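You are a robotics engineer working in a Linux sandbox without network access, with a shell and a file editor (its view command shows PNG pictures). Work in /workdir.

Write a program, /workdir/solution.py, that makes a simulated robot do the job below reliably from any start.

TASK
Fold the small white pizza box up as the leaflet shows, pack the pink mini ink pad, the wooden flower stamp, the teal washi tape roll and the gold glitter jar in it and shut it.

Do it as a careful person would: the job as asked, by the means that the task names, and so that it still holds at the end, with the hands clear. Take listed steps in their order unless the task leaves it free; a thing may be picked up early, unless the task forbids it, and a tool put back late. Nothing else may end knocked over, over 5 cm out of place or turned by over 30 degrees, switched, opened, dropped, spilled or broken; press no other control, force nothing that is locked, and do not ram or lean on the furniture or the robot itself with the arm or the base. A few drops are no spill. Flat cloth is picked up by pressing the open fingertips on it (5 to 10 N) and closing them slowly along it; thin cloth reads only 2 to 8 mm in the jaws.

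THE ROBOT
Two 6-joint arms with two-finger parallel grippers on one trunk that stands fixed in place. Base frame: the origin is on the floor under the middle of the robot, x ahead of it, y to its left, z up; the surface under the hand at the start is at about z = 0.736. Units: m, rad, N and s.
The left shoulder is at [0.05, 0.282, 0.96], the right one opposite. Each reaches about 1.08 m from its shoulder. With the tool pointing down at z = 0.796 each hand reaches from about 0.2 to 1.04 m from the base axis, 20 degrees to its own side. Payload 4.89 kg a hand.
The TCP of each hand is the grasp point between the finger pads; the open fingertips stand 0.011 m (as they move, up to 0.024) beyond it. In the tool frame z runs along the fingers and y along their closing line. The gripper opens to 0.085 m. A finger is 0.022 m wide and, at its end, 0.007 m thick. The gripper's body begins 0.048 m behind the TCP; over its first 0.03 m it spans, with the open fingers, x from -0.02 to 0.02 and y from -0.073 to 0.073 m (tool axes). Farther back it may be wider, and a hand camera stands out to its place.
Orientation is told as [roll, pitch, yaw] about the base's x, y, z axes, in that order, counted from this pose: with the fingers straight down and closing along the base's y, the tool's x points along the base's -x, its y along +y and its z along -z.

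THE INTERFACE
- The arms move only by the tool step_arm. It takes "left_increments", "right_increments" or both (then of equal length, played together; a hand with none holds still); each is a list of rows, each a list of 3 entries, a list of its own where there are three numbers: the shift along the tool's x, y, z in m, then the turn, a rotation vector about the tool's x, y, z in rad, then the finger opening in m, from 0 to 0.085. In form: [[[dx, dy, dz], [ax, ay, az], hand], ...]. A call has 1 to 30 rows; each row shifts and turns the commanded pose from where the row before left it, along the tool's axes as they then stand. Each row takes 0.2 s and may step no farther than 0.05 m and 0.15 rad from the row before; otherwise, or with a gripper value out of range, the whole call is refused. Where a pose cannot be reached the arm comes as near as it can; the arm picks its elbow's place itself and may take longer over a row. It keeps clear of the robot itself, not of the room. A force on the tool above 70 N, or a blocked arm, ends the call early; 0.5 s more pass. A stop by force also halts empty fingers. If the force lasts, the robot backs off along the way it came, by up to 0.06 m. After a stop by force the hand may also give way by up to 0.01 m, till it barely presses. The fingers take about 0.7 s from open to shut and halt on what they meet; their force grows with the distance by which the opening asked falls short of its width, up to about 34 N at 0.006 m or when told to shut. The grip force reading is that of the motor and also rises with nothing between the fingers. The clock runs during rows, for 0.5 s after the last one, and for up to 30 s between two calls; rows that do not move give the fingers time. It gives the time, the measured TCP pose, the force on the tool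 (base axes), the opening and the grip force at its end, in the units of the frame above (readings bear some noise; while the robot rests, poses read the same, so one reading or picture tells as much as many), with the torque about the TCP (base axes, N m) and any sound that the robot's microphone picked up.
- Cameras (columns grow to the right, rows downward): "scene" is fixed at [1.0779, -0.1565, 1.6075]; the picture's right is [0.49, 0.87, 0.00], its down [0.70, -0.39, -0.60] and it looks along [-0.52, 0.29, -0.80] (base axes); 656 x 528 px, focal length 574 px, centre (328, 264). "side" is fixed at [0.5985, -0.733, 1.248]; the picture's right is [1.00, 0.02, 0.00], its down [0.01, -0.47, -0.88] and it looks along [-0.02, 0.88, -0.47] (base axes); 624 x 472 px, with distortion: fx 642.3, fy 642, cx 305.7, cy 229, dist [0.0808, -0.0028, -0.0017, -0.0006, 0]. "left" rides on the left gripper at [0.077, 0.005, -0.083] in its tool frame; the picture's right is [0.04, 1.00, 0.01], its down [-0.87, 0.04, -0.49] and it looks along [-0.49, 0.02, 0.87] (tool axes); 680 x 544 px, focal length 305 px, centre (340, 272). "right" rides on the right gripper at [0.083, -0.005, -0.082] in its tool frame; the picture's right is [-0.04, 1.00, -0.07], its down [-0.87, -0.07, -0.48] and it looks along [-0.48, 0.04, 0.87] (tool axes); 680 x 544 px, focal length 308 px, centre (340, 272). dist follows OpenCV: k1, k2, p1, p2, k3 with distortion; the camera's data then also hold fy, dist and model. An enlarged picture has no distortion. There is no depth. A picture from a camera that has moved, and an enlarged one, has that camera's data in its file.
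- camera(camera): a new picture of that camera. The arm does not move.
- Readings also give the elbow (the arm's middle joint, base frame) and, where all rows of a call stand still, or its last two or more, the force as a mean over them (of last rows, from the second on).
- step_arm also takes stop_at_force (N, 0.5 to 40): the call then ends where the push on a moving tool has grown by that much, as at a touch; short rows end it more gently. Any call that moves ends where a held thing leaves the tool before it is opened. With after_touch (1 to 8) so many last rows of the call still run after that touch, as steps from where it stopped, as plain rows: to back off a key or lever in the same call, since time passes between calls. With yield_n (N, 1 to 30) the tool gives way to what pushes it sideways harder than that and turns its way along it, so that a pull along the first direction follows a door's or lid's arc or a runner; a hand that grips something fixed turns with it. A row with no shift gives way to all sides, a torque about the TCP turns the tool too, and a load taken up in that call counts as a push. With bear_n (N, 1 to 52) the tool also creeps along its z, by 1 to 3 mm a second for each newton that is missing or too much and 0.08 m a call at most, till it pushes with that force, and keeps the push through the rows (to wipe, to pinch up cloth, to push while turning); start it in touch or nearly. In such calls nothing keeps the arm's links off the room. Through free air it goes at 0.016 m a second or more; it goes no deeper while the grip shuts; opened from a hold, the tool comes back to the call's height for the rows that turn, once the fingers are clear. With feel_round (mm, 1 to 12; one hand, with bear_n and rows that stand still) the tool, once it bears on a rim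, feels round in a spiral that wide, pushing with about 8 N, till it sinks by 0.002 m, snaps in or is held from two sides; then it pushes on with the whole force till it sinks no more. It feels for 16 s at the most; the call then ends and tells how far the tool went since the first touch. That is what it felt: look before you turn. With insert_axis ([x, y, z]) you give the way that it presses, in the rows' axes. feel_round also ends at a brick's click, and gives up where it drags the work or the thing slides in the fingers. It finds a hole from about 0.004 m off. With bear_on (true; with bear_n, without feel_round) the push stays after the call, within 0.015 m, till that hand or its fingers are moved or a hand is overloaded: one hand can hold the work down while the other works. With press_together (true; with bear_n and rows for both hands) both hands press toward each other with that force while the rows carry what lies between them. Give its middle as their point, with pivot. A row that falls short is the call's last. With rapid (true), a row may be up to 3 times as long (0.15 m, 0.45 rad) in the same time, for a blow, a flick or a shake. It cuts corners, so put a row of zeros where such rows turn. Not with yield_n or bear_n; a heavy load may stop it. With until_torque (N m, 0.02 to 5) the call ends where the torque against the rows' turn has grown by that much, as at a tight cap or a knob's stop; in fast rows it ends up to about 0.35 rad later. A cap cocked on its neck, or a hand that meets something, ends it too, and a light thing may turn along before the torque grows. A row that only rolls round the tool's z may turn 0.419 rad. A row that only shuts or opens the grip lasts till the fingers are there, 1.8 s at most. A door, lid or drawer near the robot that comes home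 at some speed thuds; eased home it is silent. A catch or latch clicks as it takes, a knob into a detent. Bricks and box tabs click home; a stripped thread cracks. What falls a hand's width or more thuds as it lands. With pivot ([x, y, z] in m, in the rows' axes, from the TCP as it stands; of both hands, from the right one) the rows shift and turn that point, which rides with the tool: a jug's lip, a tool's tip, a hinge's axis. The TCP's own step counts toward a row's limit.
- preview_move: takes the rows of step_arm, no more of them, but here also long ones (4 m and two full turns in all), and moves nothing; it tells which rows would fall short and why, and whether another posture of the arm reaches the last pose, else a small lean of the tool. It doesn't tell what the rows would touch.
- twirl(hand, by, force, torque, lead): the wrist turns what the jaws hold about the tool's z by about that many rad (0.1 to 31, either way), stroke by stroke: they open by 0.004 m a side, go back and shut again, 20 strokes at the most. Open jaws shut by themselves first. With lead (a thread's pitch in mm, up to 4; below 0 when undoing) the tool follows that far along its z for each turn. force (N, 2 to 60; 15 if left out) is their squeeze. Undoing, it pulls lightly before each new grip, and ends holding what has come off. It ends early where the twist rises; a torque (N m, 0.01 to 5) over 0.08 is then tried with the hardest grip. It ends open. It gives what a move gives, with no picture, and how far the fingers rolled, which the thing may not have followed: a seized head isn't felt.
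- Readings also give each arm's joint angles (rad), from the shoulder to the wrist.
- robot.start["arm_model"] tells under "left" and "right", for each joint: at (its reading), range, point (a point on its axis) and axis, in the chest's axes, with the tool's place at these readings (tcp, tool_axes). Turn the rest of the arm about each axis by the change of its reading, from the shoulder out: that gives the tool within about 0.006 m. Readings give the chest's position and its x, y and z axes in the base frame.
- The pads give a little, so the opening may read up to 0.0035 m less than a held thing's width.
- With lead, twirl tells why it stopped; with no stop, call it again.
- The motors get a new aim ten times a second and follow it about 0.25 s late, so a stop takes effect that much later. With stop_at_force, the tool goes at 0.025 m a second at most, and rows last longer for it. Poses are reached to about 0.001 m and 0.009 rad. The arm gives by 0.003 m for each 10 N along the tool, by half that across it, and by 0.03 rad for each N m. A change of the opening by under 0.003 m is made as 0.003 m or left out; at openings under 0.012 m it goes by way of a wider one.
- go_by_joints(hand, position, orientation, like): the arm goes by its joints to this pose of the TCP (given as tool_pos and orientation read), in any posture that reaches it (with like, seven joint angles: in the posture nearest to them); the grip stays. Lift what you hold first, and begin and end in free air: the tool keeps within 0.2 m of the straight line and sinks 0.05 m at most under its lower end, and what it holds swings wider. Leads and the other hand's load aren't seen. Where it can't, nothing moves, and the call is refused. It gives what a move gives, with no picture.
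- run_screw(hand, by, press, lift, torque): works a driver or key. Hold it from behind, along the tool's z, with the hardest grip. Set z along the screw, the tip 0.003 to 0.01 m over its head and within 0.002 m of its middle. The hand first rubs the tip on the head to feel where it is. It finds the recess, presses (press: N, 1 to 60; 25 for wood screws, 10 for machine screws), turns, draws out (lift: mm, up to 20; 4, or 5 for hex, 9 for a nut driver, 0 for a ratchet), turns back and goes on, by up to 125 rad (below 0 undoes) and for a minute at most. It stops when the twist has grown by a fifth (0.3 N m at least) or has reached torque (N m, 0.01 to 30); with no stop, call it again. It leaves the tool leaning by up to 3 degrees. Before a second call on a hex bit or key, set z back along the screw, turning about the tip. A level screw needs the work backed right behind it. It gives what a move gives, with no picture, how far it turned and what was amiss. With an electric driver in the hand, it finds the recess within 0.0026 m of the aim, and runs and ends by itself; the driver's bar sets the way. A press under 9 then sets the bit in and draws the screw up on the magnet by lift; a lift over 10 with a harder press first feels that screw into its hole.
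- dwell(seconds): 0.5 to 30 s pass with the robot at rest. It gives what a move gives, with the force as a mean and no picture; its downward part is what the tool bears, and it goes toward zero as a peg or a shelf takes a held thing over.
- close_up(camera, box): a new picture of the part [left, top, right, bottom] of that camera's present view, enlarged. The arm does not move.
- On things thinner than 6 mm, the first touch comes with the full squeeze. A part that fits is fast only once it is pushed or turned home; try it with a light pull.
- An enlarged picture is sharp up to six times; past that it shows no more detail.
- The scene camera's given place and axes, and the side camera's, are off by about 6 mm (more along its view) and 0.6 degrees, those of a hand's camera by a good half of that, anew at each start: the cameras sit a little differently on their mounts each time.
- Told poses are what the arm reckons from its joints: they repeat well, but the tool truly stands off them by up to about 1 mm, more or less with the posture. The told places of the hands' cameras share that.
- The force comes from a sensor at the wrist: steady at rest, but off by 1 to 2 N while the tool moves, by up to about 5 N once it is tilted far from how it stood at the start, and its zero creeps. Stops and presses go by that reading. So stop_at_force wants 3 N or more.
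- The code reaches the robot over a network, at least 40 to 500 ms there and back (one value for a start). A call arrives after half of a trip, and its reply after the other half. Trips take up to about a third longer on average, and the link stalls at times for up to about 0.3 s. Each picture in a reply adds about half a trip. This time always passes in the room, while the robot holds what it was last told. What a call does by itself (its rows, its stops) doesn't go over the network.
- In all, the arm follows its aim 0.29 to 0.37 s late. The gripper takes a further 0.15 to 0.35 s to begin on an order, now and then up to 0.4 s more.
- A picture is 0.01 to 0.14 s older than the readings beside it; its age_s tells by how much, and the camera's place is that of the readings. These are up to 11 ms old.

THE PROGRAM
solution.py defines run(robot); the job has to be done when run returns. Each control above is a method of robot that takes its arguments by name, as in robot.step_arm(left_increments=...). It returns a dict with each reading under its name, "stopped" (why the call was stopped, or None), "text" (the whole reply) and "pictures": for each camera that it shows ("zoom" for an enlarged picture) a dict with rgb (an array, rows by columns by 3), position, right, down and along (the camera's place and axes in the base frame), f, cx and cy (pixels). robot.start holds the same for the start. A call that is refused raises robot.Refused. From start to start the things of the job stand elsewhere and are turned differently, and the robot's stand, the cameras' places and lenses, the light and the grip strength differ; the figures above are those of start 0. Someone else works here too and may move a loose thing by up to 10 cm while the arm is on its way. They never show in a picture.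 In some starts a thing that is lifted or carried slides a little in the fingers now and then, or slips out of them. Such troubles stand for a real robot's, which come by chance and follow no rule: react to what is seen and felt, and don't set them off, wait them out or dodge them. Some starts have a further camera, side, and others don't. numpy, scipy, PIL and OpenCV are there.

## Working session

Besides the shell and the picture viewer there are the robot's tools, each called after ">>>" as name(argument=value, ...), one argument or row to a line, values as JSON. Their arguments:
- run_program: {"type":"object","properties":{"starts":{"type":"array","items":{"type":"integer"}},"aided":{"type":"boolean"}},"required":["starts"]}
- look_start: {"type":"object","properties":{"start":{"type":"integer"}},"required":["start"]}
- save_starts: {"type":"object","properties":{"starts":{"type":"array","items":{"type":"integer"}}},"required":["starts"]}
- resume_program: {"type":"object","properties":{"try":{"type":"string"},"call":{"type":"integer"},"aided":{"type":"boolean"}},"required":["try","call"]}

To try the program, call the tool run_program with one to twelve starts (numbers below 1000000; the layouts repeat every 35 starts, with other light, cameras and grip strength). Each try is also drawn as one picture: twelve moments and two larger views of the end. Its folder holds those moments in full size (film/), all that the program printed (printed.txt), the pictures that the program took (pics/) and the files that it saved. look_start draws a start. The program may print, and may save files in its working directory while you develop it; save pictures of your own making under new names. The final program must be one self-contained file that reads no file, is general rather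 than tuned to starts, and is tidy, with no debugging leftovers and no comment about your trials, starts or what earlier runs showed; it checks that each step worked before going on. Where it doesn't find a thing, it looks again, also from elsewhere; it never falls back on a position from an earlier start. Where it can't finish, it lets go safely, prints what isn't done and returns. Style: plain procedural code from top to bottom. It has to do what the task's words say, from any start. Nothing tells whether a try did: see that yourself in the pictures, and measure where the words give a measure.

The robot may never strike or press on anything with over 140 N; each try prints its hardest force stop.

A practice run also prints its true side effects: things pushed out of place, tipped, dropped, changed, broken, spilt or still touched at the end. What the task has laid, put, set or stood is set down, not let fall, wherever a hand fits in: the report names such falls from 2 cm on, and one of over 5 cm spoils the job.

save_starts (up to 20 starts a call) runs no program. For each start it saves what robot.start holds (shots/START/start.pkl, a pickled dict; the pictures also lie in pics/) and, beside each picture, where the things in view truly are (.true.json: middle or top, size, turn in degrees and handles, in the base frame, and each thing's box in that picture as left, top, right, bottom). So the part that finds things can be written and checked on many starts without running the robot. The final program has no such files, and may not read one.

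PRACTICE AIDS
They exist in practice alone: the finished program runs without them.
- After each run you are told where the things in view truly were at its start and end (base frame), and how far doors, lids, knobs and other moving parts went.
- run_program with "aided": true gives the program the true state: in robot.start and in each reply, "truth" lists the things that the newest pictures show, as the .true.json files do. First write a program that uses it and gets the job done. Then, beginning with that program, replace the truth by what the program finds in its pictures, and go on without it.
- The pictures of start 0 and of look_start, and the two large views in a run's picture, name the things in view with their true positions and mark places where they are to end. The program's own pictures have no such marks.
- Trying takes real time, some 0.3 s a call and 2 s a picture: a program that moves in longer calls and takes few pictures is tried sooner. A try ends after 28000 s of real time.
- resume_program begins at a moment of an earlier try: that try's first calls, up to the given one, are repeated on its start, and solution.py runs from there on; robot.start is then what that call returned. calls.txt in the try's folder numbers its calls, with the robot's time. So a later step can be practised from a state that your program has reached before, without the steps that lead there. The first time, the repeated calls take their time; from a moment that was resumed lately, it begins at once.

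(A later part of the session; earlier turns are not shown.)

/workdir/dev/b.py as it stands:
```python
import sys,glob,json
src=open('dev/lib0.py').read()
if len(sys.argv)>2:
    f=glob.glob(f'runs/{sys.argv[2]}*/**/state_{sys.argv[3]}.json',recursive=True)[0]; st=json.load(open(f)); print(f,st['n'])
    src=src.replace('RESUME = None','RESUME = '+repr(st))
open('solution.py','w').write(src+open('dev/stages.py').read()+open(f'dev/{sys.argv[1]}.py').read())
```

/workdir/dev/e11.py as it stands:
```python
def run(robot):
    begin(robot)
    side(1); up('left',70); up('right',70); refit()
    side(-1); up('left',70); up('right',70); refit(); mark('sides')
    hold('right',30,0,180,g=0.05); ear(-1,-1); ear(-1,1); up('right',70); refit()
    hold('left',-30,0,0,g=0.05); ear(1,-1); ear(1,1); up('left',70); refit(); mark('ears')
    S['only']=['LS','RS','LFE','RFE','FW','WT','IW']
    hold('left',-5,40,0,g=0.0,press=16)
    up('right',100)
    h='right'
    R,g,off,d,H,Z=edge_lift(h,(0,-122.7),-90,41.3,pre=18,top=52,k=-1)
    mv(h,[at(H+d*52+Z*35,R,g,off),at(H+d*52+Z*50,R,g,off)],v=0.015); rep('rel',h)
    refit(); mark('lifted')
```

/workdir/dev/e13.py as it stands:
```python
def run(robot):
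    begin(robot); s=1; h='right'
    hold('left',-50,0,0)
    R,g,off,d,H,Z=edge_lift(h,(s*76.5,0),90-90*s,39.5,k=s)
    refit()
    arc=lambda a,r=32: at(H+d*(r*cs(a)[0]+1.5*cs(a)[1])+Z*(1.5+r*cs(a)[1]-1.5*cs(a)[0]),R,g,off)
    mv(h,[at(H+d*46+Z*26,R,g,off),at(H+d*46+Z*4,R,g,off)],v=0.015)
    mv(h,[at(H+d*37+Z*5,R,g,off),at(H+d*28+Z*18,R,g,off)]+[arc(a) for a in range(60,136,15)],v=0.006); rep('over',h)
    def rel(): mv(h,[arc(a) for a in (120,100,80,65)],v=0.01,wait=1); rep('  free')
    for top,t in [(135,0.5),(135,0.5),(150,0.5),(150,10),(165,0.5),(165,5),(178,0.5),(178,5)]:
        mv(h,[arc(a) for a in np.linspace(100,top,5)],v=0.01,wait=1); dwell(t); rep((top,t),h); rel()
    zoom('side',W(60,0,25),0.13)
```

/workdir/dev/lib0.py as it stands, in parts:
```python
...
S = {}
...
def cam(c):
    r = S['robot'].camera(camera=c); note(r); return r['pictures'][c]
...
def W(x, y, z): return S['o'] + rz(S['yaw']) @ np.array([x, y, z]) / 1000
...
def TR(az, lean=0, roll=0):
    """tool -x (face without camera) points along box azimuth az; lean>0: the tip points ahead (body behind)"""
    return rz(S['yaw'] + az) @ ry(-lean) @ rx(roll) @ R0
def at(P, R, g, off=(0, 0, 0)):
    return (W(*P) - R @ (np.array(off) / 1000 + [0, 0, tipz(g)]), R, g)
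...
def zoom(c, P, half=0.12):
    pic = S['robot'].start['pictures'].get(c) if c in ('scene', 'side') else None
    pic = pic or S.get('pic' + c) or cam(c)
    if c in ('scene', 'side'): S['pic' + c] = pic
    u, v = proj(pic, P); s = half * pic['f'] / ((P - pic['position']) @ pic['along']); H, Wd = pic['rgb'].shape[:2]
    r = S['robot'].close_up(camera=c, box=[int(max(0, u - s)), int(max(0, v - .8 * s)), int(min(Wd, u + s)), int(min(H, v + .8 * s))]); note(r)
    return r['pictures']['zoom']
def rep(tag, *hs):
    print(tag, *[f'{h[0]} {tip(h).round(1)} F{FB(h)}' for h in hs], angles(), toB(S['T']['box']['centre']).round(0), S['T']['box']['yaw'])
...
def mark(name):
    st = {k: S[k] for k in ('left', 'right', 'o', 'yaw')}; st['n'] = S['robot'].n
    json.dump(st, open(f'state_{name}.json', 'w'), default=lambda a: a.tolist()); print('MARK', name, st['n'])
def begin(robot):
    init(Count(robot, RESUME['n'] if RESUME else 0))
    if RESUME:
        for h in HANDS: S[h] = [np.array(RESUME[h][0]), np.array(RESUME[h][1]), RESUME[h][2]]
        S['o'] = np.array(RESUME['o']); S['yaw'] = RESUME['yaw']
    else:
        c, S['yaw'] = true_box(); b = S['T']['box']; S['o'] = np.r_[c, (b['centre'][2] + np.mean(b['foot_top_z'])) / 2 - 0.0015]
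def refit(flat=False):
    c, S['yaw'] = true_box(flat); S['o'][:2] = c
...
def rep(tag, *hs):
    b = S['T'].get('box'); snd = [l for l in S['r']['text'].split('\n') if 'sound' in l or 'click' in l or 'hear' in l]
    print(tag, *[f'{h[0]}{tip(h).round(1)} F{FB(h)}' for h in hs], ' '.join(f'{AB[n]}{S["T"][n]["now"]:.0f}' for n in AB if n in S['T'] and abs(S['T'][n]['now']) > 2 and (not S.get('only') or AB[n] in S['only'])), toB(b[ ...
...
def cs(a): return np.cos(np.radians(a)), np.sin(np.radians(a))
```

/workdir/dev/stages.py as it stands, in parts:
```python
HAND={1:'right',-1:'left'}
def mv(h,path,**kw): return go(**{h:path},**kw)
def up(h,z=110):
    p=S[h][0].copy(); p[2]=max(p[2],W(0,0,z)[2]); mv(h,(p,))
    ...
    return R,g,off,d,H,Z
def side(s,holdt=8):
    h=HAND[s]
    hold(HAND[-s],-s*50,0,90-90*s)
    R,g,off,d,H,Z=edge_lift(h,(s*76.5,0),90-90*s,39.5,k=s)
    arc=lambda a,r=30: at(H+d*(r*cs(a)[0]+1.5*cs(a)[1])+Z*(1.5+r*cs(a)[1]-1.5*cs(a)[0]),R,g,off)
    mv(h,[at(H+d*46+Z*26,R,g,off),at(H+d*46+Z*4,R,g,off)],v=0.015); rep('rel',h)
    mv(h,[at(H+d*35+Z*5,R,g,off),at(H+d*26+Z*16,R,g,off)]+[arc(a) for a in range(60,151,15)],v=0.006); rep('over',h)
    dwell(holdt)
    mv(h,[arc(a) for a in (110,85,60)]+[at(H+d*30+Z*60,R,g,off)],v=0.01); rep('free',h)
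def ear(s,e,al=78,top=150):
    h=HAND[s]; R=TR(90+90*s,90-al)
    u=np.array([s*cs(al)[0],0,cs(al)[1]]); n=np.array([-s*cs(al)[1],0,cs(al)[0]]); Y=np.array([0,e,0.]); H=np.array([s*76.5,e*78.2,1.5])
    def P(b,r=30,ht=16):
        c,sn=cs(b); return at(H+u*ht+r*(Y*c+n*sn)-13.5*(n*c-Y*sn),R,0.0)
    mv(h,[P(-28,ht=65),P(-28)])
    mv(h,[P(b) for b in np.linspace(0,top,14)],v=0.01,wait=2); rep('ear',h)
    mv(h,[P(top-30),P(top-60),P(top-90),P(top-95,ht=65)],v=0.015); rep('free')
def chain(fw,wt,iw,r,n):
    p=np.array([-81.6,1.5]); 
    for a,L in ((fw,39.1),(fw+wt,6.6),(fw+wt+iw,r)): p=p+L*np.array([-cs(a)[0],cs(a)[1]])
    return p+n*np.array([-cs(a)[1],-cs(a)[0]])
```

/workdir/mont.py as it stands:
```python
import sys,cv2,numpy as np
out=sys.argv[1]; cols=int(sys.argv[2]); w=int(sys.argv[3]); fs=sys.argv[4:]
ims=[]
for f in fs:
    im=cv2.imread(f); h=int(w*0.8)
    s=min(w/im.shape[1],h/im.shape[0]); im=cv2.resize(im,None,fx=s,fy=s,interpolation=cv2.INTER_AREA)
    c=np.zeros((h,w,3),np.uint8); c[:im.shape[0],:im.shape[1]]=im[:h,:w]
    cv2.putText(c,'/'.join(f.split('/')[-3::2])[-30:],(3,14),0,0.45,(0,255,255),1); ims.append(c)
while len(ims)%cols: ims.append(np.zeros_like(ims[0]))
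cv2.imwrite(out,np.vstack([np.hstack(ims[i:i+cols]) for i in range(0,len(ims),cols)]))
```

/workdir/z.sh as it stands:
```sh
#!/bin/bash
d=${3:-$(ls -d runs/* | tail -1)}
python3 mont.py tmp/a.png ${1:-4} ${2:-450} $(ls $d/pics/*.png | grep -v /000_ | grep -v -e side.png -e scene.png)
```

>>> run_program(
  starts=[0],
  aided=true,
)

```text
start 0: the program ran to its end; ended at 86 s after 32 calls; force stops 0; side effects: kit box is still touched; picture: runs/029_start0/film.png
truly, at the start (base frame, m): small white pizza box middle [0.529, 0.179, 0.737], turned -103.0 degrees; pink mini ink pad middle [0.54, -0.125, 0.755], turned -128.0 degrees; small white pizza box inside top [0.531, 0.179, 0.738], turned -103.0 degrees; wooden flower stamp middle [0.573, -0.053, 0.756], turned -129.0 degrees; teal washi tape roll middle [0.61, -0.187, 0.753], turned 85.0 degrees; gold glitter jar middle [0.651, -0.105, 0.757], turned -58.0 degrees; small white pizza box left side middle [0.55, 0.273, 0.737], turned to 0.0 degrees (shut 90.0, open 0.0); small white pizza box left back ear middle [0.648, 0.25, 0.737], turned to 0.0 degrees (shut 90.0, open 0.0); small white pizza box back wall middle [0.628, 0.157, 0.737], turned to -0.0 degrees (shut 90.0, open 0.0); small white pizza box left front ear middle [0.451, 0.296, 0.737], turned to 0.0 degrees (shut 90.0, open 0.0); small white pizza box front wall middle [0.43, 0.202, 0.737], turned to -0.0 degrees (shut 90.0, open 0.0); small white pizza box wall top middle [0.408, 0.207, 0.737], turned to 0.0 degrees (shut 90.0, open 0.0); small white pizza box right side middle [0.508, 0.086, 0.737], turned to 0.0 degrees (shut 90.0, open 0.0); small white pizza box left lid wing middle [0.743, 0.219, 0.737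], turned to 0.0 degrees (shut 90.0, open 0.0); small white pizza box right back ear middle [0.606, 0.064, 0.737], turned to 0.0 degrees (shut 90.0, open 0.0); small white pizza box lid middle [0.721, 0.135, 0.737], turned to 0.0 degrees (shut 90.0, open 0.0)
truly, at the end (base frame, m): small white pizza box middle [0.532, 0.183, 0.737], turned -103.0 degrees; pink mini ink pad middle [0.54, -0.125, 0.755], turned -128.0 degrees; small white pizza box inside top [0.533, 0.183, 0.738], turned -103.0 degrees; wooden flower stamp middle [0.573, -0.053, 0.756], turned -129.0 degrees; teal washi tape roll middle [0.61, -0.187, 0.753], turned 85.0 degrees; gold glitter jar middle [0.651, -0.105, 0.757], turned -58.0 degrees; small white pizza box right side middle [0.515, 0.111, 0.757], turned to 96.1 degrees (shut 90.0, open 0.0); small white pizza box left side middle [0.553, 0.277, 0.737], turned to 0.1 degrees (shut 90.0, open 0.0); small white pizza box right front ear middle [0.418, 0.115, 0.758], turned to -44.8 degrees (shut 90.0, open 0.0); small white pizza box right back ear middle [0.603, 0.075, 0.758], turned to -44.9 degrees (shut 90.0, open 0.0); small white pizza box front wall middle [0.433, 0.206, 0.737], turned to 0.1 degrees (shut 90.0, open 0.0); small white pizza box back wall middle [0.63, 0.161, 0.737], turned to 0.0 degrees (shut 90.0, open 0.0); small white pizza box left front ear middle [0.453, 0.3, 0.737], turned to 0.2 degrees (shut 90.0, open 0.0); small white pizza box left back ear middle [0.651, 0.254, 0.737], turned to 0.0 degrees (shut 90.0, open 0.0); small white pizza box wall top middle [0.411, 0.211, 0.737], turned to -0.0 degrees (shut 90.0, open 0.0); small white pizza box inner wall middle [0.389, 0.216, 0.737], turned to -0.0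 degrees (shut 90.0, open 0.0)
truly, parts that move: small white pizza box left side turns from 90 (shut) to 0 (open) degrees: 0 at the start, 0 to 0.1 on the way, 0.1 at the end; small white pizza box left back ear turns from 90 (shut) to 0 (open) degrees: 0 at the start, 0 to 0 on the way, 0 at the end; small white pizza box back wall turns from 90 (shut) to 0 (open) degrees: -0 at the start, -0 to -0 on the way, 0 at the end; small white pizza box left front ear turns from 90 (shut) to 0 (open) degrees: 0 at the start, 0 to 0.3 on the way, 0.2 at the end; small white pizza box front wall turns from 90 (shut) to 0 (open) degrees: -0 at the start, -0 to 0.3 on the way, 0.1 at the end; small white pizza box wall top turns from 90 (shut) to 0 (open) degrees: 0 at the start, 0 to 0 on the way, -0 at the end; small white pizza box right side turns from 90 (shut) to 0 (open) degrees: 0 at the start, 0 to 160.7 on the way, 96.1 at the end; small white pizza box left lid wing turns from 90 (shut) to 0 (open) degrees: 0 at the start, 0 to 0 on the way, 0 at the end
push r[89.  -0.1  4.1] F[18.3  0.6  2.8]  [-5.  1.  2.] t0
lift r[73.4  0.2 34.6] F[14.2 -0.3  8.6] RS52 [-5.  1.  2.] t0
over r[36.6 -0.2 30.2] F[4.2 0.  2.9] RS129 [ 0. -0.  2.] t0
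(135, 0.5) r[36.2 -0.3 29.8] F[ 4.  -0.1  3.6] RS130 [ 0. -0.  2.] t0
  free RS71 [ 0. -0.  2.] t0
(135, 0.5) r[35.9 -0.2 29.3] F[ 3.5 -0.   3.3] RS132 [ 0. -0.  2.] t0
  free RS75 [ 0. -0.  2.] t0
(150, 0.5) r[31.7 -0.4 24.8] F[8.  0.2 6.5] RS142 RBE-16 RFE-16 [ 0. -0.  2.] t0
  free RS80 [ 0. -0.  2.] t0
(150, 10) r[31.5 -0.2 25. ] F[7.3 0.6 6.2] RS142 RBE-18 RFE-18 [ 0. -0.  2.] t0
  free RS85 RBE-7 RFE-7 [ 0. -0.  2.] t0
(165, 0.5) r[27.7 -0.1 20.5] F[ 7.9  0.3 12.1] RS152 RBE-49 RFE-49 [ 0. -0.  2.] t0
  free RS88 RBE-24 RFE-24 [ 0. -0.  2.] t0
(165, 5) r[27.  -0.4 18.1] F[ 5.5 -0.9  8.4] RS157 RBE-69 RFE-69 [1. 0. 2.] t0
  free RS93 RBE-37 RFE-37 [1. 1. 2.] t0
(178, 0.5) r[26.2 -0.3 16.1] F[ 7.7 -3.  18.8] RS160 RBE-78 RFE-78 [1. 1. 2.] t0
  free RS95 RBE-41 RFE-41 [1. 1. 2.] t0
(178, 5) r[26.3 -0.1 16. ] F[ 8.2 -3.1 19. ] RS161 RBE-79 RFE-79 [1. 1. 2.] t0
  free RS96 RBE-45 RFE-45 [1. 1. 2.] t0
```

```bash
cd /workdir && python3 - <<'EOF'
s=open('dev/stages.py').read()
s=s.replace("def side(s,holdt=8):","def side(s,holdt=14):").replace("arc=lambda a,r=30:","refit()\n    arc=lambda a,r=32:").replace("def ear(s,e,al=78,top=150)","def ear(s,e,al=84,top=156)").replace("ht=16","ht=13").replace("R=TR(90+90*s,90-al)","R=TR(90+90*s,12)").replace("P(-28,ht=65),P(-28)","P(-32,ht=65),P(-32)").replace("for a in (110,85,60)]","for a in (120,100,80,60)]")
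s+='''
def nudge(s):
    h=HAND[s]; R=TR(90+90*s,12); P=lambda x,z: at((s*x,0,z),R,0.0,(-11,0,0))
    mv(h,[P(100,65),P(100,28)]); mv(h,P(75.5,28),v=0.006,wait=8); rep('nudge',h); mv(h,[P(95,28),P(95,70)],v=0.02); rep('free')
def front_roll(h='right'):
    B=lambda y,z,g=0.0,roll=0: at((0,y,z),TR(180,0,roll),g,(0,-g*500,0))
    mv(h,[B(-182,50),B(-182,4)],wait=2)
    mv(h,[B(y-11,z) for y,z in [(-160,5),(-153,16),(-145.7,22),(-137,24),(-129,25)]],v=0.004,wait=1); rep('v',h)
    N=lambda *a: B(*(chain(*a,8)-[5,7.5]))
    mv(h,[N(*a) for a in [(12,14,72,25),(35,14,70,27),(60,14,70,28),(75,14,72,28),(81,14,78,28)]],v=0.005,wait=1); rep('r',h)
    mark('rolled')
    y,z=chain(81,14,78,28,8)-[5,7.5]
    mv(h,B(y,z,0,5)); 
    for g in [.013,.02,.028]: mv(h,B(y,z,g,5),v=0.002,wait=1)
    rep(g,h)
    for ps,roll in [(0,-15),(15,-20),(30,-20),(42,-15),(52,-10),(62,-5),(71,0)]:
        c,s=cs(ps); y=-80.5+24*c+1.5*s+ps/18; z=46-26*s+1.5*c-ps/18
        mv(h,B(y,z,(y+84)/1000/cs(roll)[0],roll),v=0.003,wait=2); rep(ps,h)
    zoom('side',W(0,-80,25),0.08)
    mark('astride')
    mv(h,at((0,-78.2,16),TR(180),0.0),wait=4); rep('sq',h); print(S['r']['right_grip_width'])
    zoom('side',W(0,-80,25),0.08)
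    mv(h,(None,None,0.03),wait=3); rep('open',h)
    mark('front')
'''
open('dev/stages.py','w').write(s)
s=open('dev/e11.py').read()
s=s.replace("ear(-1,1);","ear(-1,1); nudge(-1);").replace("ear(1,1);","ear(1,1); nudge(1);")+"    front_roll()\n"
open('dev/e11.py','w').write(s)
EOF
python3 dev/b.py e11
```

```text
(no output)
```

>>> run_program(
  starts=[0],
  aided=true,
)

```text
start 0: the program ran to its end; ended at 194 s after 75 calls; force stops 0; side effects: kit box is still touched; kit box inner is still touched; picture: runs/030_start0/film.png
truly, at the start (base frame, m): small white pizza box middle [0.529, 0.179, 0.737], turned -103.0 degrees; pink mini ink pad middle [0.54, -0.125, 0.755], turned -128.0 degrees; small white pizza box inside top [0.531, 0.179, 0.738], turned -103.0 degrees; wooden flower stamp middle [0.573, -0.053, 0.756], turned -129.0 degrees; teal washi tape roll middle [0.61, -0.187, 0.753], turned 85.0 degrees; gold glitter jar middle [0.651, -0.105, 0.757], turned -58.0 degrees; small white pizza box left side middle [0.55, 0.273, 0.737], turned to 0.0 degrees (shut 90.0, open 0.0); small white pizza box left back ear middle [0.648, 0.25, 0.737], turned to 0.0 degrees (shut 90.0, open 0.0); small white pizza box back wall middle [0.628, 0.157, 0.737], turned to -0.0 degrees (shut 90.0, open 0.0); small white pizza box left front ear middle [0.451, 0.296, 0.737], turned to 0.0 degrees (shut 90.0, open 0.0); small white pizza box front wall middle [0.43, 0.202, 0.737], turned to -0.0 degrees (shut 90.0, open 0.0); small white pizza box wall top middle [0.408, 0.207, 0.737], turned to 0.0 degrees (shut 90.0, open 0.0); small white pizza box right side middle [0.508, 0.086, 0.737], turned to 0.0 degrees (shut 90.0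, open 0.0); small white pizza box left lid wing middle [0.743, 0.219, 0.737], turned to 0.0 degrees (shut 90.0, open 0.0); small white pizza box right back ear middle [0.606, 0.064, 0.737], turned to 0.0 degrees (shut 90.0, open 0.0); small white pizza box lid middle [0.721, 0.135, 0.737], turned to 0.0 degrees (shut 90.0, open 0.0)
truly, at the end (base frame, m): small white pizza box middle [0.538, 0.178, 0.737], turned -102.0 degrees; pink mini ink pad middle [0.54, -0.125, 0.755], turned -128.0 degrees; small white pizza box inside top [0.54, 0.177, 0.738], turned -102.0 degrees; wooden flower stamp middle [0.573, -0.053, 0.756], turned -129.0 degrees; teal washi tape roll middle [0.61, -0.187, 0.753], turned 85.0 degrees; gold glitter jar middle [0.651, -0.105, 0.757], turned -58.0 degrees; small white pizza box wall top middle [0.459, 0.195, 0.779], turned to 29.8 degrees (shut 90.0, open 0.0); small white pizza box inner wall middle [0.472, 0.192, 0.767], turned to 113.3 degrees (shut 90.0, open 0.0); small white pizza box front wall middle [0.458, 0.195, 0.757], turned to 87.6 degrees (shut 90.0, open 0.0); small white pizza box right front ear middle [0.45, 0.142, 0.758], turned to 89.2 degrees (shut 90.0, open 0.0); small white pizza box left front ear middle [0.473, 0.247, 0.758], turned to 89.2 degrees (shut 90.0, open 0.0); small white pizza box left back ear middle [0.63, 0.215, 0.758], turned to 80.3 degrees (shut 90.0, open 0.0); small white pizza box back wall middle [0.637, 0.156, 0.737], turned to 0.1 degrees (shut 90.0, open 0.0); small white pizza box right back ear middle [0.607, 0.106, 0.758], turned to 80.5 degrees (shut 90.0, open 0.0); small white pizza box left side middle [0.555, 0.254, 0.757], turned to 86.0 degrees (shut 90.0, open 0.0);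 small white pizza box right side middle [0.522, 0.102, 0.757], turned to 86.0 degrees (shut 90.0, open 0.0)
truly, parts that move: small white pizza box left side turns from 90 (shut) to 0 (open) degrees: 0 at the start, 0 to 142.6 on the way, 86 at the end; small white pizza box left back ear turns from 90 (shut) to 0 (open) degrees: 0 at the start, -19 to 154.2 on the way, 80.3 at the end; small white pizza box back wall turns from 90 (shut) to 0 (open) degrees: -0 at the start, -0 to 0.1 on the way, 0.1 at the end; small white pizza box left front ear turns from 90 (shut) to 0 (open) degrees: 0 at the start, -19.1 to 153.9 on the way, 89.2 at the end; small white pizza box front wall turns from 90 (shut) to 0 (open) degrees: -0 at the start, -0.1 to 91.3 on the way, 87.6 at the end; small white pizza box wall top turns from 90 (shut) to 0 (open) degrees: 0 at the start, 0 to 34.3 on the way, 29.8 at the end; small white pizza box right side turns from 90 (shut) to 0 (open) degrees: 0 at the start, 0 to 141.3 on the way, 86 at the end; small white pizza box left lid wing turns from 90 (shut) to 0 (open) degrees: 0 at the start, 0 to 0 on the way, -0 at the end
 0.  2.] t0
over l[-32.5  -0.7  26.6] F[-8.1 -3.1  8.7] LS139 RS84 LBE-8 LFE-8 [-1.  0.  2.] t0
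free l[-86.6  -0.9  64.3] F[ 0.1 -0.3 -0.1] LS85 RS84 LBE-7 LFE-7 [-1.  0.  2.] t0
MARK sides 24
ear l[-53.7 -56.9  17.7] F[ 0.6 -0.6 -0.1] LS78 RS84 LBE-7 LFE154 [0. 0. 2.] t0
free LS77 RS84 LBE-7 LFE80 [0. 0. 2.] t0
ear l[-53.3  55.3  17.7] F[ 0.5  0.6 -0.1] LS78 RS84 LBE154 LFE80 [0. 0. 2.] t0
free LS77 RS84 LBE80 LFE80 [-1. -0.  2.] t0
nudge l[-88.1  -0.6  26.5] F[-4.8  0.1  0. ] LS92 RS84 LBE80 LFE80 [0. 0. 2.] t0
free LS85 RS84 LBE80 LFE80 [0. 0. 2.] t0
ear r[ 54.1 -55.9  16.9] F[-0.1 -1.4  0.4] LS85 RS79 LBE80 LFE80 RFE156 [ 0. -0.  2.] t0
free LS85 RS77 LBE80 LFE80 RFE81 [ 0. -0.  2.] t0
ear r[53.4 56.4 16.8] F[-0.1 -0.   0.8] LS85 RS78 LBE80 RBE156 LFE80 RFE81 [-0.  1.  2.] t0
free LS85 RS77 LBE80 RBE81 LFE80 RFE81 [-0.  1.  2.] t0
nudge r[87.1  0.1 25.6] F[3.9 0.7 2.4] LS85 RS92 LBE80 RBE81 LFE80 RFE81 [-0.  1.  2.] t0
free LS85 RS84 LBE80 RBE81 LFE80 RFE81 [-0.  1.  2.] t0
MARK ears 50
push r[   0.3 -134.8    4.1] F[  0.8 -20.3   0.6] LS85 RS84 LFE80 RFE81 [-1.  7.  2.] t0
lift r[   0.1 -114.3   38.6] F[ 2.7 -9.3  8.9] LS85 RS84 LFE80 RFE81 WT9 IW55 [-1.  7.  2.] t0
rel r[   0.8 -155.2   53.1] F[ 1.2  0.6 -0.7] LS85 RS84 LFE80 RFE81 IW24 [-1.  7.  2.] t0
MARK lifted 57
v r[   0.4 -141.4   25.5] F[ 0.5 -2.3  1.4] LS85 RS84 LFE80 RFE81 FW3 WT11 IW76 [-0. -0.  2.] t0
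r r[  0.3 -65.4  51.9] F[ 1.  -0.6  4.3] LS82 RS82 LFE91 RFE91 FW91 WT9 IW69 [-0. -0.  2.] t0
MARK rolled 60
0.028 r[  0.3 -77.4  52.7] F[1.8 0.5 4.3] LS82 RS82 LFE89 RFE89 FW88 WT11 IW74 [-0. -0.  2.] t0
0 r[  0.2 -69.8  45.6] F[ 0.8 -1.3  4. ] LS82 RS82 LFE91 RFE92 FW91 WT11 IW76 [-0. -0.  2.] t0
15 r[  0.4 -68.8  36. ] F[ 0.9 -0.6  3.6] LS82 RS82 LFE96 RFE96 FW91 WT12 IW94 [-0. -0.  2.] t0
30 r[  0.4 -69.5  29.4] F[2.1 1.  4.3] LS82 RS82 LFE91 RFE91 FW91 WT12 IW108 [-0. -0.  2.] t0
42 r[  0.6 -70.4  26.5] F[ 1.6 -0.9  4.2] LS82 RS82 LFE90 RFE90 FW90 WT11 IW117 [-0. -0.  2.] t0
52 r[  0.5 -70.9  25.2] F[3.5 1.1 7.1] LS82 RS82 LFE90 RFE90 FW90 WT13 IW120 [-0. -0.  2.] t0
62 r[  0.4 -71.9  24.4] F[ 2.7  1.  10.4] LS83 RS83 LFE90 RFE90 FW90 WT18 IW122 [-0. -1.  2.] t0
71 r[  0.4 -73.3  23.4] F[ 3.4  1.2 11.5] LS84 RS84 LFE90 RFE90 FW90 WT23 IW124 [-0. -1.  2.] t0
MARK astride 72
sq r[  0.4 -75.5  20.9] F[ 1.5  1.6 10.4] LS86 RS86 LFE90 RFE90 FW90 WT34 IW125 [-0. -1.  2.] t0
0.0161
open r[  0.2 -75.   21.9] F[-0.1  1.   2.2] LS86 RS86 LFE89 RFE89 FW88 WT30 IW113 [-0. -1.  2.] t0
MARK front 75
```

```bash
cd /workdir && ./z.sh 2
```

```text
(no output)
```

View /workdir/tmp/a.png

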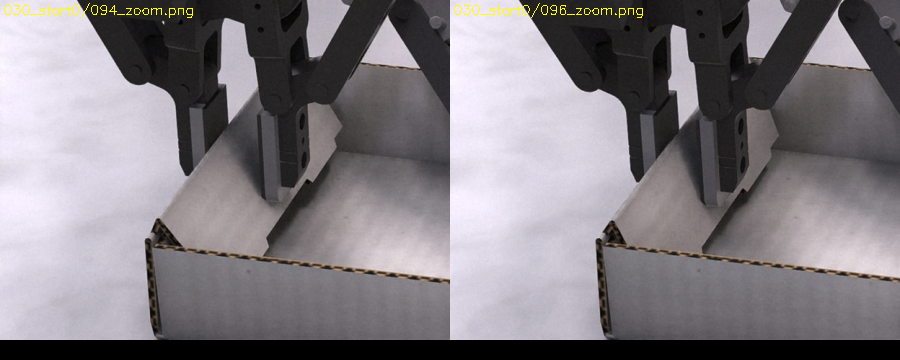

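```bash
cd /workdir && cat > dev/e14.py <<'EOF'
def run(robot):
    begin(robot); S['only']=['LS','RS','LFE','RFE','FW','WT','IW']; h='right'
    for i in range(4):
        mv(h,at((0,-75,9),TR(180),0.024),v=0.003,wait=2); rep('down',h)
        mv(h,at((0,-78.2,9),TR(180),0.0),wait=6); rep('sq',h); print(S['r']['right_grip_width'])
    zoom('side',W(0,-80,25),0.08)
    mv(h,(None,None,0.04),wait=3); rep('open',h)
    zoom('side',W(0,-80,25),0.08)
    mark('front')
EOF
python3 dev/b.py e14 030 front
```

```text
runs/030_start0/state_front.json 75
```

>>> resume_program(
  try="030_start0",
  call=75,
  aided=true,
)

```text
start 0: the program ran to its end; ended at 211 s after 12 calls; force stops 0; side effects: kit box is still touched; kit box inner is still touched; picture: runs/031_start0/film.png
truly, at the start (base frame, m): small white pizza box middle [0.529, 0.179, 0.737], turned -103.0 degrees; pink mini ink pad middle [0.54, -0.125, 0.755], turned -128.0 degrees; small white pizza box inside top [0.531, 0.179, 0.738], turned -103.0 degrees; wooden flower stamp middle [0.573, -0.053, 0.756], turned -129.0 degrees; teal washi tape roll middle [0.61, -0.187, 0.753], turned 85.0 degrees; gold glitter jar middle [0.651, -0.105, 0.757], turned -58.0 degrees; small white pizza box left side middle [0.55, 0.273, 0.737], turned to 0.0 degrees (shut 90.0, open 0.0); small white pizza box left back ear middle [0.648, 0.25, 0.737], turned to 0.0 degrees (shut 90.0, open 0.0); small white pizza box back wall middle [0.628, 0.157, 0.737], turned to -0.0 degrees (shut 90.0, open 0.0); small white pizza box left front ear middle [0.451, 0.296, 0.737], turned to 0.0 degrees (shut 90.0, open 0.0); small white pizza box front wall middle [0.43, 0.202, 0.737], turned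 to -0.0 degrees (shut 90.0, open 0.0); small white pizza box wall top middle [0.408, 0.207, 0.737], turned to 0.0 degrees (shut 90.0, open 0.0); small white pizza box right side middle [0.508, 0.086, 0.737], turned to 0.0 degrees (shut 90.0, open 0.0); small white pizza box left lid wing middle [0.743, 0.219, 0.737], turned to 0.0 degrees (shut 90.0, open 0.0); small white pizza box right back ear middle [0.606, 0.064, 0.737], turned to 0.0 degrees (shut 90.0, open 0.0); small white pizza box lid middle [0.721, 0.135, 0.737], turned to 0.0 degrees (shut 90.0, open 0.0)
truly, at the end (base frame, m): small white pizza box middle [0.538, 0.178, 0.737], turned -102.0 degrees; pink mini ink pad middle [0.54, -0.125, 0.755], turned -128.0 degrees; small white pizza box inside top [0.54, 0.177, 0.738], turned -102.0 degrees; wooden flower stamp middle [0.573, -0.053, 0.756], turned -129.0 degrees; teal washi tape roll middle [0.61, -0.187, 0.753], turned 85.0 degrees; gold glitter jar middle [0.651, -0.105, 0.757], turned -58.0 degrees; small white pizza box inner wall middle [0.472, 0.192, 0.766], turned to 103.6 degrees (shut 90.0, open 0.0); small white pizza box wall top middle [0.458, 0.195, 0.779], turned to 42.1 degrees (shut 90.0, open 0.0); small white pizza box front wall middle [0.457, 0.195, 0.757], turned to 86.4 degrees (shut 90.0, open 0.0); small white pizza box right front ear middle [0.45, 0.142, 0.758], turned to 89.1 degrees (shut 90.0, open 0.0); small white pizza box left front ear middle [0.472, 0.246, 0.758], turned to 89.1 degrees (shut 90.0, open 0.0); small white pizza box left back ear middle [0.63, 0.215, 0.757], turned to 80.3 degrees (shut 90.0, open 0.0); small white pizza box back wall middle [0.637, 0.157, 0.737], turned to 0.1 degrees (shut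 90.0, open 0.0); small white pizza box right back ear middle [0.606, 0.106, 0.757], turned to 80.5 degrees (shut 90.0, open 0.0); small white pizza box left side middle [0.554, 0.254, 0.757], turned to 87.2 degrees (shut 90.0, open 0.0); small white pizza box right side middle [0.522, 0.102, 0.757], turned to 87.2 degrees (shut 90.0, open 0.0)
truly, parts that move: small white pizza box left side turns from 90 (shut) to 0 (open) degrees: 0 at the start, 0 to 142.6 on the way, 87.2 at the end; small white pizza box left back ear turns from 90 (shut) to 0 (open) degrees: 0 at the start, -19 to 154.2 on the way, 80.3 at the end; small white pizza box back wall turns from 90 (shut) to 0 (open) degrees: -0 at the start, -0 to 0.1 on the way, 0.1 at the end; small white pizza box left front ear turns from 90 (shut) to 0 (open) degrees: 0 at the start, -19.1 to 153.9 on the way, 89.1 at the end; small white pizza box front wall turns from 90 (shut) to 0 (open) degrees: -0 at the start, -0.1 to 91.3 on the way, 86.4 at the end; small white pizza box wall top turns from 90 (shut) to 0 (open) degrees: 0 at the start, 0 to 57.7 on the way, 42.1 at the end; small white pizza box right side turns from 90 (shut) to 0 (open) degrees: 0 at the start, 0 to 141.3 on the way, 87.2 at the end; small white pizza box left lid wing turns from 90 (shut) to 0 (open) degrees: 0 at the start, 0 to 0 on the way, -0 at the end
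down r[  0.4 -73.5   9.1] F[0.9 1.8 1.3] LS86 RS86 LFE90 RFE90 FW90 WT32 IW122 [-0. -1.  2.] t0
sq r[  0.4 -79.    6.8] F[-1.1 -2.8  0.9] LS87 RS87 LFE90 RFE90 FW91 WT57 IW122 [-0. -1.  2.] t0
0.0092
down r[  0.4 -73.8   9.3] F[1.2 2.  1.3] LS87 RS87 LFE89 RFE89 FW89 WT42 IW114 [-0. -1.  2.] t0
sq r[  1.  -79.4   7.8] F[ 0.3 -2.8  0. ] LS87 RS87 LFE90 RFE90 FW91 WT58 IW122 [-0. -1.  2.] t0
0.0092
down r[  0.5 -73.9   9.2] F[-0.2  1.1  1.1] LS87 RS87 LFE89 RFE89 FW88 WT44 IW112 [-0. -1.  2.] t0
sq r[  1.1 -79.1   8.1] F[ 0.6 -2.4  0.5] LS87 RS87 LFE90 RFE90 FW91 WT58 IW122 [-0. -1.  2.] t0
0.0092
down r[  0.7 -73.6   9.1] F[0.1 1.5 1.4] LS87 RS87 LFE89 RFE89 FW88 WT45 IW110 [-0. -1.  2.] t0
sq r[  0.6 -79.4   7.9] F[ 0.6 -2.8 -0.6] LS88 RS87 LFE90 RFE90 FW91 WT58 IW122 [-0. -1.  2.] t0
0.0092
open r[  0.4 -77.2  11. ] F[0.  1.2 0.5] LS87 RS87 LFE89 RFE89 FW86 WT42 IW104 [-0. -1.  2.] t0
MARK front 87
```

```bash
cd /workdir && cat > dev/e14.py <<'EOF'
def run(robot):
    begin(robot); S['only']=['LS','RS','LFE','RFE','FW','WT','IW']; h='right'
    mv(h,at((0,-75,13),TR(180),0.024),v=0.003,wait=2); rep('down',h)
    mv(h,at((0,-78.2,14),TR(180),0.0),wait=4); rep('sq',h); print(S['r']['right_grip_width'])
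    for z in (10,6,2):
        mv(h,at((0,-78.2,z),TR(180),0.0),v=0.002,wait=2); rep(z,h)
    zoom('side',W(0,-80,25),0.08)
    mv(h,at((0,-78.2,9),TR(180),0.0))
    mv(h,(None,None,0.04),wait=3); rep('open',h)
    up(h,100); up('left',100); rep('up'); cam('right')
    zoom('side',W(0,-80,25),0.08)
    mark('front')
EOF
python3 dev/b.py e14 030 front
```

```text
runs/030_start0/state_front.json 75
```

>>> resume_program(
  try="030_start0",
  call=75,
  aided=true,
)

```text
start 0: the program ran to its end; ended at 209 s after 13 calls; force stops 0; side effects: none; picture: runs/032_start0/film.png
truly, at the start (base frame, m): small white pizza box middle [0.529, 0.179, 0.737], turned -103.0 degrees; pink mini ink pad middle [0.54, -0.125, 0.755], turned -128.0 degrees; small white pizza box inside top [0.531, 0.179, 0.738], turned -103.0 degrees; wooden flower stamp middle [0.573, -0.053, 0.756], turned -129.0 degrees; teal washi tape roll middle [0.61, -0.187, 0.753], turned 85.0 degrees; gold glitter jar middle [0.651, -0.105, 0.757], turned -58.0 degrees; small white pizza box left side middle [0.55, 0.273, 0.737], turned to 0.0 degrees (shut 90.0, open 0.0); small white pizza box left back ear middle [0.648, 0.25, 0.737], turned to 0.0 degrees (shut 90.0, open 0.0); small white pizza box back wall middle [0.628, 0.157, 0.737], turned to -0.0 degrees (shut 90.0, open 0.0); small white pizza box left front ear middle [0.451, 0.296, 0.737], turned to 0.0 degrees (shut 90.0, open 0.0); small white pizza box front wall middle [0.43, 0.202, 0.737], turned to -0.0 degrees (shut 90.0, open 0.0); small white pizza box wall top middle [0.408, 0.207, 0.737], turned to 0.0 degrees (shut 90.0, open 0.0); small white pizza box right side middle [0.508, 0.086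, 0.737], turned to 0.0 degrees (shut 90.0, open 0.0); small white pizza box left lid wing middle [0.743, 0.219, 0.737], turned to 0.0 degrees (shut 90.0, open 0.0); small white pizza box right back ear middle [0.606, 0.064, 0.737], turned to 0.0 degrees (shut 90.0, open 0.0); small white pizza box lid middle [0.721, 0.135, 0.737], turned to 0.0 degrees (shut 90.0, open 0.0)
truly, at the end (base frame, m): small white pizza box middle [0.536, 0.178, 0.737], turned -102.0 degrees; pink mini ink pad middle [0.54, -0.125, 0.755], turned -128.0 degrees; small white pizza box inside top [0.538, 0.178, 0.739], turned -102.0 degrees; wooden flower stamp middle [0.573, -0.053, 0.756], turned -129.0 degrees; teal washi tape roll middle [0.61, -0.187, 0.753], turned 85.0 degrees; gold glitter jar middle [0.651, -0.105, 0.757], turned -58.0 degrees; small white pizza box inner wall middle [0.45, 0.197, 0.782], turned to 73.4 degrees (shut 90.0, open 0.0); small white pizza box wall top middle [0.432, 0.201, 0.771], turned to 32.4 degrees (shut 90.0, open 0.0); small white pizza box front wall middle [0.444, 0.198, 0.753], turned to 52.1 degrees (shut 90.0, open 0.0); small white pizza box right front ear middle [0.445, 0.142, 0.759], turned to 82.5 degrees (shut 90.0, open 0.0); small white pizza box left front ear middle [0.468, 0.248, 0.758], turned to 83.1 degrees (shut 90.0, open 0.0); small white pizza box left back ear middle [0.628, 0.216, 0.758], turned to 80.3 degrees (shut 90.0, open 0.0); small white pizza box right back ear middle [0.604, 0.106, 0.758], turned to 80.5 degrees (shut 90.0, open 0.0); small white pizza box left side middle [0.552, 0.255, 0.757], turned to 85.1 degrees (shut 90.0, open 0.0); small white pizza box back wall middle [0.635, 0.157, 0.737], turned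 to 0.0 degrees (shut 90.0, open 0.0); small white pizza box right side middle [0.519, 0.102, 0.757], turned to 84.4 degrees (shut 90.0, open 0.0)
truly, parts that move: small white pizza box left side turns from 90 (shut) to 0 (open) degrees: 0 at the start, 0 to 87.2 on the way, 85.1 at the end; small white pizza box left back ear turns from 90 (shut) to 0 (open) degrees: 0 at the start, 0 to 80.3 on the way, 80.3 at the end; small white pizza box back wall turns from 90 (shut) to 0 (open) degrees: -0 at the start, -0 to 0.1 on the way, 0 at the end; small white pizza box left front ear turns from 90 (shut) to 0 (open) degrees: 0 at the start, 0 to 83.1 on the way, 83.1 at the end; small white pizza box front wall turns from 90 (shut) to 0 (open) degrees: -0 at the start, -0 to 90.9 on the way, 52.1 at the end; small white pizza box wall top turns from 90 (shut) to 0 (open) degrees: 0 at the start, 0 to 59.3 on the way, 32.4 at the end; small white pizza box right side turns from 90 (shut) to 0 (open) degrees: 0 at the start, 0 to 87.1 on the way, 84.4 at the end; small white pizza box left lid wing turns from 90 (shut) to 0 (open) degrees: 0 at the start, 0 to 0 on the way, 0 at the end
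down r[  0.7 -74.3  13.6] F[0.1 1.3 2.8] LS86 RS86 RFE90 FW90 WT32 IW123 [-0. -1.  2.] t0
sq r[  0.6 -78.8  13.5] F[ 0.3 -2.5  0. ] LS87 RS87 RFE90 FW91 WT53 IW125 [-0. -1.  2.] t0
0.0097
10 r[  0.7 -79.1  13.4] F[ 3.2 -5.3  8.3] LS87 RS87 RFE90 FW91 WT58 IW121 [-0. -1.  2.] t0
6 r[  0.7 -79.1  13.3] F[ 5.9 -6.7 16.9] LS87 RS87 RFE90 FW91 WT58 IW121 [-0. -1.  2.] t0
2 r[  0.7 -79.1  13.2] F[ 7.9 -8.  23.3] LS87 RS87 RFE90 FW91 WT59 IW120 [-0. -1.  2.] t0
open r[  0.9 -79.1  15.4] F[0.2 0.6 0.7] LS87 RS87 RFE89 FW87 WT46 IW104 [-0. -1.  2.] t0
up LS85 RS84 RFE82 FW52 WT32 IW73 [ 0. -3.  2.] t0
MARK front 88
```

```bash
cd /workdir && ./z.sh 3
```

```text
(no output)
```

View /workdir/tmp/a.png

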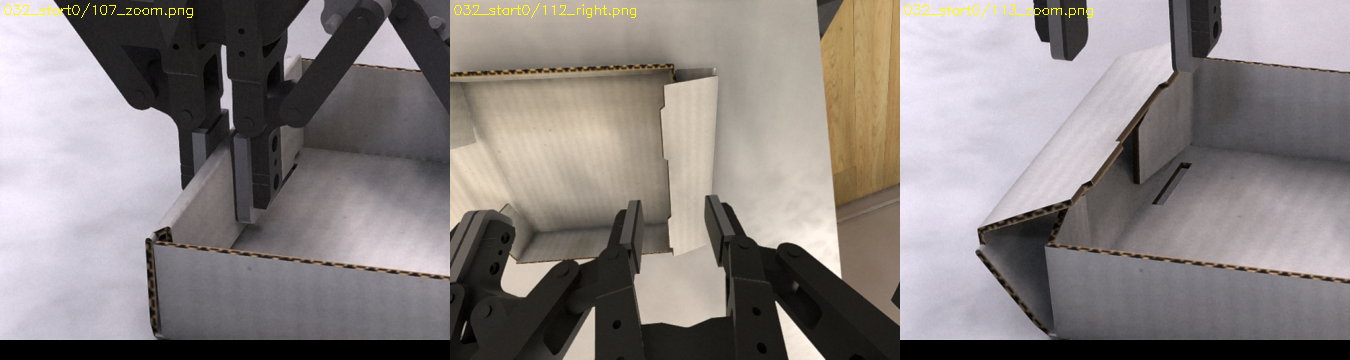

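```bash
cd /workdir && cat > dev/e14.py <<'EOF'
def run(robot):
    begin(robot); S['only']=['LS','RS','LFE','RFE','FW','WT','IW']; h='right'
    mv(h,at((0,-75,10),TR(180),0.024),v=0.003,wait=1)
    mv(h,at((0,-78.2,11),TR(180),0.0),wait=4); rep('sq',h); print(S['r']['right_grip_width'])
    up('left',100)
    P=lambda z: at((-58,-77,z),TR(0,30),0.0,(11,0,0))
    mv('left',[P(70),P(50)])
    for z in (42,38,34,30,26):
        r=mv('left',P(z),v=0.002,wait=1); rep(z,'left',h)
    zoom('side',W(0,-80,25),0.08)
    mv('left',P(70))
    mv(h,(None,None,0.04),wait=3); rep('open',h)
    up(h,100); up('left',100); rep('up'); cam('right')
    zoom('side',W(0,-80,25),0.08)
    mark('front')
EOF
python3 dev/b.py e14 030 front
```

```text
runs/030_start0/state_front.json 75
```

>>> resume_program(
  try="030_start0",
  call=75,
  aided=true,
)

```text
start 0: the program ran to its end; ended at 213 s after 17 calls; force stops 0; side effects: none; picture: runs/033_start0/film.png
truly, at the start (base frame, m): small white pizza box middle [0.529, 0.179, 0.737], turned -103.0 degrees; pink mini ink pad middle [0.54, -0.125, 0.755], turned -128.0 degrees; small white pizza box inside top [0.531, 0.179, 0.738], turned -103.0 degrees; wooden flower stamp middle [0.573, -0.053, 0.756], turned -129.0 degrees; teal washi tape roll middle [0.61, -0.187, 0.753], turned 85.0 degrees; gold glitter jar middle [0.651, -0.105, 0.757], turned -58.0 degrees; small white pizza box left side middle [0.55, 0.273, 0.737], turned to 0.0 degrees (shut 90.0, open 0.0); small white pizza box left back ear middle [0.648, 0.25, 0.737], turned to 0.0 degrees (shut 90.0, open 0.0); small white pizza box back wall middle [0.628, 0.157, 0.737], turned to -0.0 degrees (shut 90.0, open 0.0); small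 white pizza box left front ear middle [0.451, 0.296, 0.737], turned to 0.0 degrees (shut 90.0, open 0.0); small white pizza box front wall middle [0.43, 0.202, 0.737], turned to -0.0 degrees (shut 90.0, open 0.0); small white pizza box wall top middle [0.408, 0.207, 0.737], turned to 0.0 degrees (shut 90.0, open 0.0); small white pizza box right side middle [0.508, 0.086, 0.737], turned to 0.0 degrees (shut 90.0, open 0.0); small white pizza box left lid wing middle [0.743, 0.219, 0.737], turned to 0.0 degrees (shut 90.0, open 0.0); small white pizza box right back ear middle [0.606, 0.064, 0.737], turned to 0.0 degrees (shut 90.0, open 0.0); small white pizza box lid middle [0.721, 0.135, 0.737], turned to 0.0 degrees (shut 90.0, open 0.0)
truly, at the end (base frame, m): small white pizza box middle [0.548, 0.176, 0.737], turned -102.0 degrees; pink mini ink pad middle [0.54, -0.125, 0.755], turned -128.0 degrees; small white pizza box inside top [0.549, 0.175, 0.739], turned -102.0 degrees; wooden flower stamp middle [0.573, -0.053, 0.756], turned -129.0 degrees; teal washi tape roll middle [0.61, -0.187, 0.753], turned 85.0 degrees; gold glitter jar middle [0.651, -0.105, 0.757], turned -58.0 degrees; small white pizza box inner wall middle [0.462, 0.195, 0.781], turned to 73.3 degrees (shut 90.0, open 0.0); small white pizza box wall top middle [0.445, 0.198, 0.771], turned to 36.1 degrees (shut 90.0, open 0.0); small white pizza box left front ear middle [0.48, 0.246, 0.758], turned to 83.0 degrees (shut 90.0, open 0.0); small white pizza box front wall middle [0.456, 0.196, 0.753], turned to 52.2 degrees (shut 90.0, open 0.0); small white pizza box right front ear middle [0.457, 0.14, 0.759], turned to 82.5 degrees (shut 90.0, open 0.0); small white pizza box left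 side middle [0.565, 0.252, 0.757], turned to 85.0 degrees (shut 90.0, open 0.0); small white pizza box right side middle [0.531, 0.099, 0.757], turned to 84.3 degrees (shut 90.0, open 0.0); small white pizza box left back ear middle [0.64, 0.213, 0.758], turned to 80.2 degrees (shut 90.0, open 0.0); small white pizza box right back ear middle [0.616, 0.103, 0.758], turned to 80.4 degrees (shut 90.0, open 0.0); small white pizza box back wall middle [0.647, 0.154, 0.737], turned to -0.0 degrees (shut 90.0, open 0.0)
truly, parts that move: small white pizza box left side turns from 90 (shut) to 0 (open) degrees: 0 at the start, 0 to 87.6 on the way, 85 at the end; small white pizza box left back ear turns from 90 (shut) to 0 (open) degrees: 0 at the start, 0 to 80.3 on the way, 80.2 at the end; small white pizza box back wall turns from 90 (shut) to 0 (open) degrees: -0 at the start, -0.8 to 0.1 on the way, -0 at the end; small white pizza box left front ear turns from 90 (shut) to 0 (open) degrees: 0 at the start, 0 to 83 on the way, 83 at the end; small white pizza box front wall turns from 90 (shut) to 0 (open) degrees: -0 at the start, -0 to 90.8 on the way, 52.2 at the end; small white pizza box wall top turns from 90 (shut) to 0 (open) degrees: 0 at the start, 0 to 67 on the way, 36.1 at the end; small white pizza box right side turns from 90 (shut) to 0 (open) degrees: 0 at the start, 0 to 87.6 on the way, 84.3 at the end; small white pizza box left lid wing turns from 90 (shut) to 0 (open) degrees: 0 at the start, 0 to 0 on the way, 0 at the end
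sq r[  0.6 -79.2   9. ] F[-1.2 -1.9  0.1] LS87 RS87 RFE90 FW91 WT56 IW123 [-0. -1.  2.] t0
0.0092
42 l[-48.1 -76.5  50.4] F[ 1.  -1.1  8.5] r[  0.6 -76.7   8.9] F[ 0.3  0.7 -0.1] LS87 RS87 RFE90 FW91 WT59 IW120 [0. 1. 2.] t0
38 l[-48.4 -76.4  50.1] F[ 4.  -2.2 22. ] r[  0.5 -76.8   8.9] F[-0.3  1.4  0.2] LS87 RS87 RFE90 FW91 WT59 IW120 [0. 1. 2.] t0
34 l[-48.4 -76.4  49.7] F[ 4.9 -4.4 34.7] r[  0.4 -76.8   8.7] F[-1.   1.9 -0.6] LS87 RS87 RFE90 FW91 WT60 IW119 [0. 1. 2.] t0
30 l[-48.4 -76.3  49.3] F[ 3.6 -6.1 46.7] r[  0.4 -76.8   8.7] F[-1.7  2.8 -2. ] LS87 RS87 RFE90 FW90 WT62 IW118 [0. 1. 2.] t0
26 l[-48.6 -75.7  48.8] F[ 4.9 -7.6 55.8] r[  0.4 -76.8   8.6] F[-2.3  3.4 -2.7] LS88 RS88 RFE90 FW90 WT66 IW114 [0. 1. 2.] t0
open r[  0.2 -76.7  11.9] F[ 1.   0.  -0.2] LS85 RS84 RFE83 FW55 WT36 IW73 [-0.  8.  2.] t0
up LS85 RS84 RFE82 FW52 WT36 IW73 [-0.  9.  2.] t0
MARK front 92
```

```bash
cd /workdir && ./z.sh 3
```

```text
(no output)
```

View /workdir/tmp/a.png

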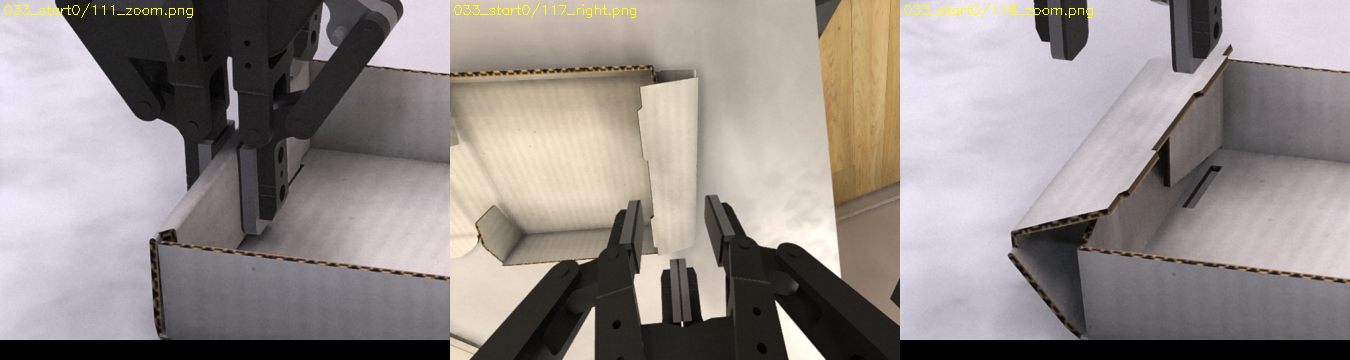

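```bash
cd /workdir && python3 - <<'EOF'
s=open('dev/e14.py').read()
s=s.replace("(42,38,34,30,26)","(34,)").replace("    zoom('side',W(0,-80,25),0.08)\n    mv('left',P(70))","    for g in (.0125,0,.0125,0,.0125):\n        mv(h,(None,None,g),wait=3); rep(g,'left',h)\n    print(S['r'].keys())\n    zoom('side',W(0,-80,25),0.08)\n    mv('left',P(70))")
open('dev/e14.py','w').write(s)
EOF
python3 dev/b.py e14 030 front
```

```text
runs/030_start0/state_front.json 75
```

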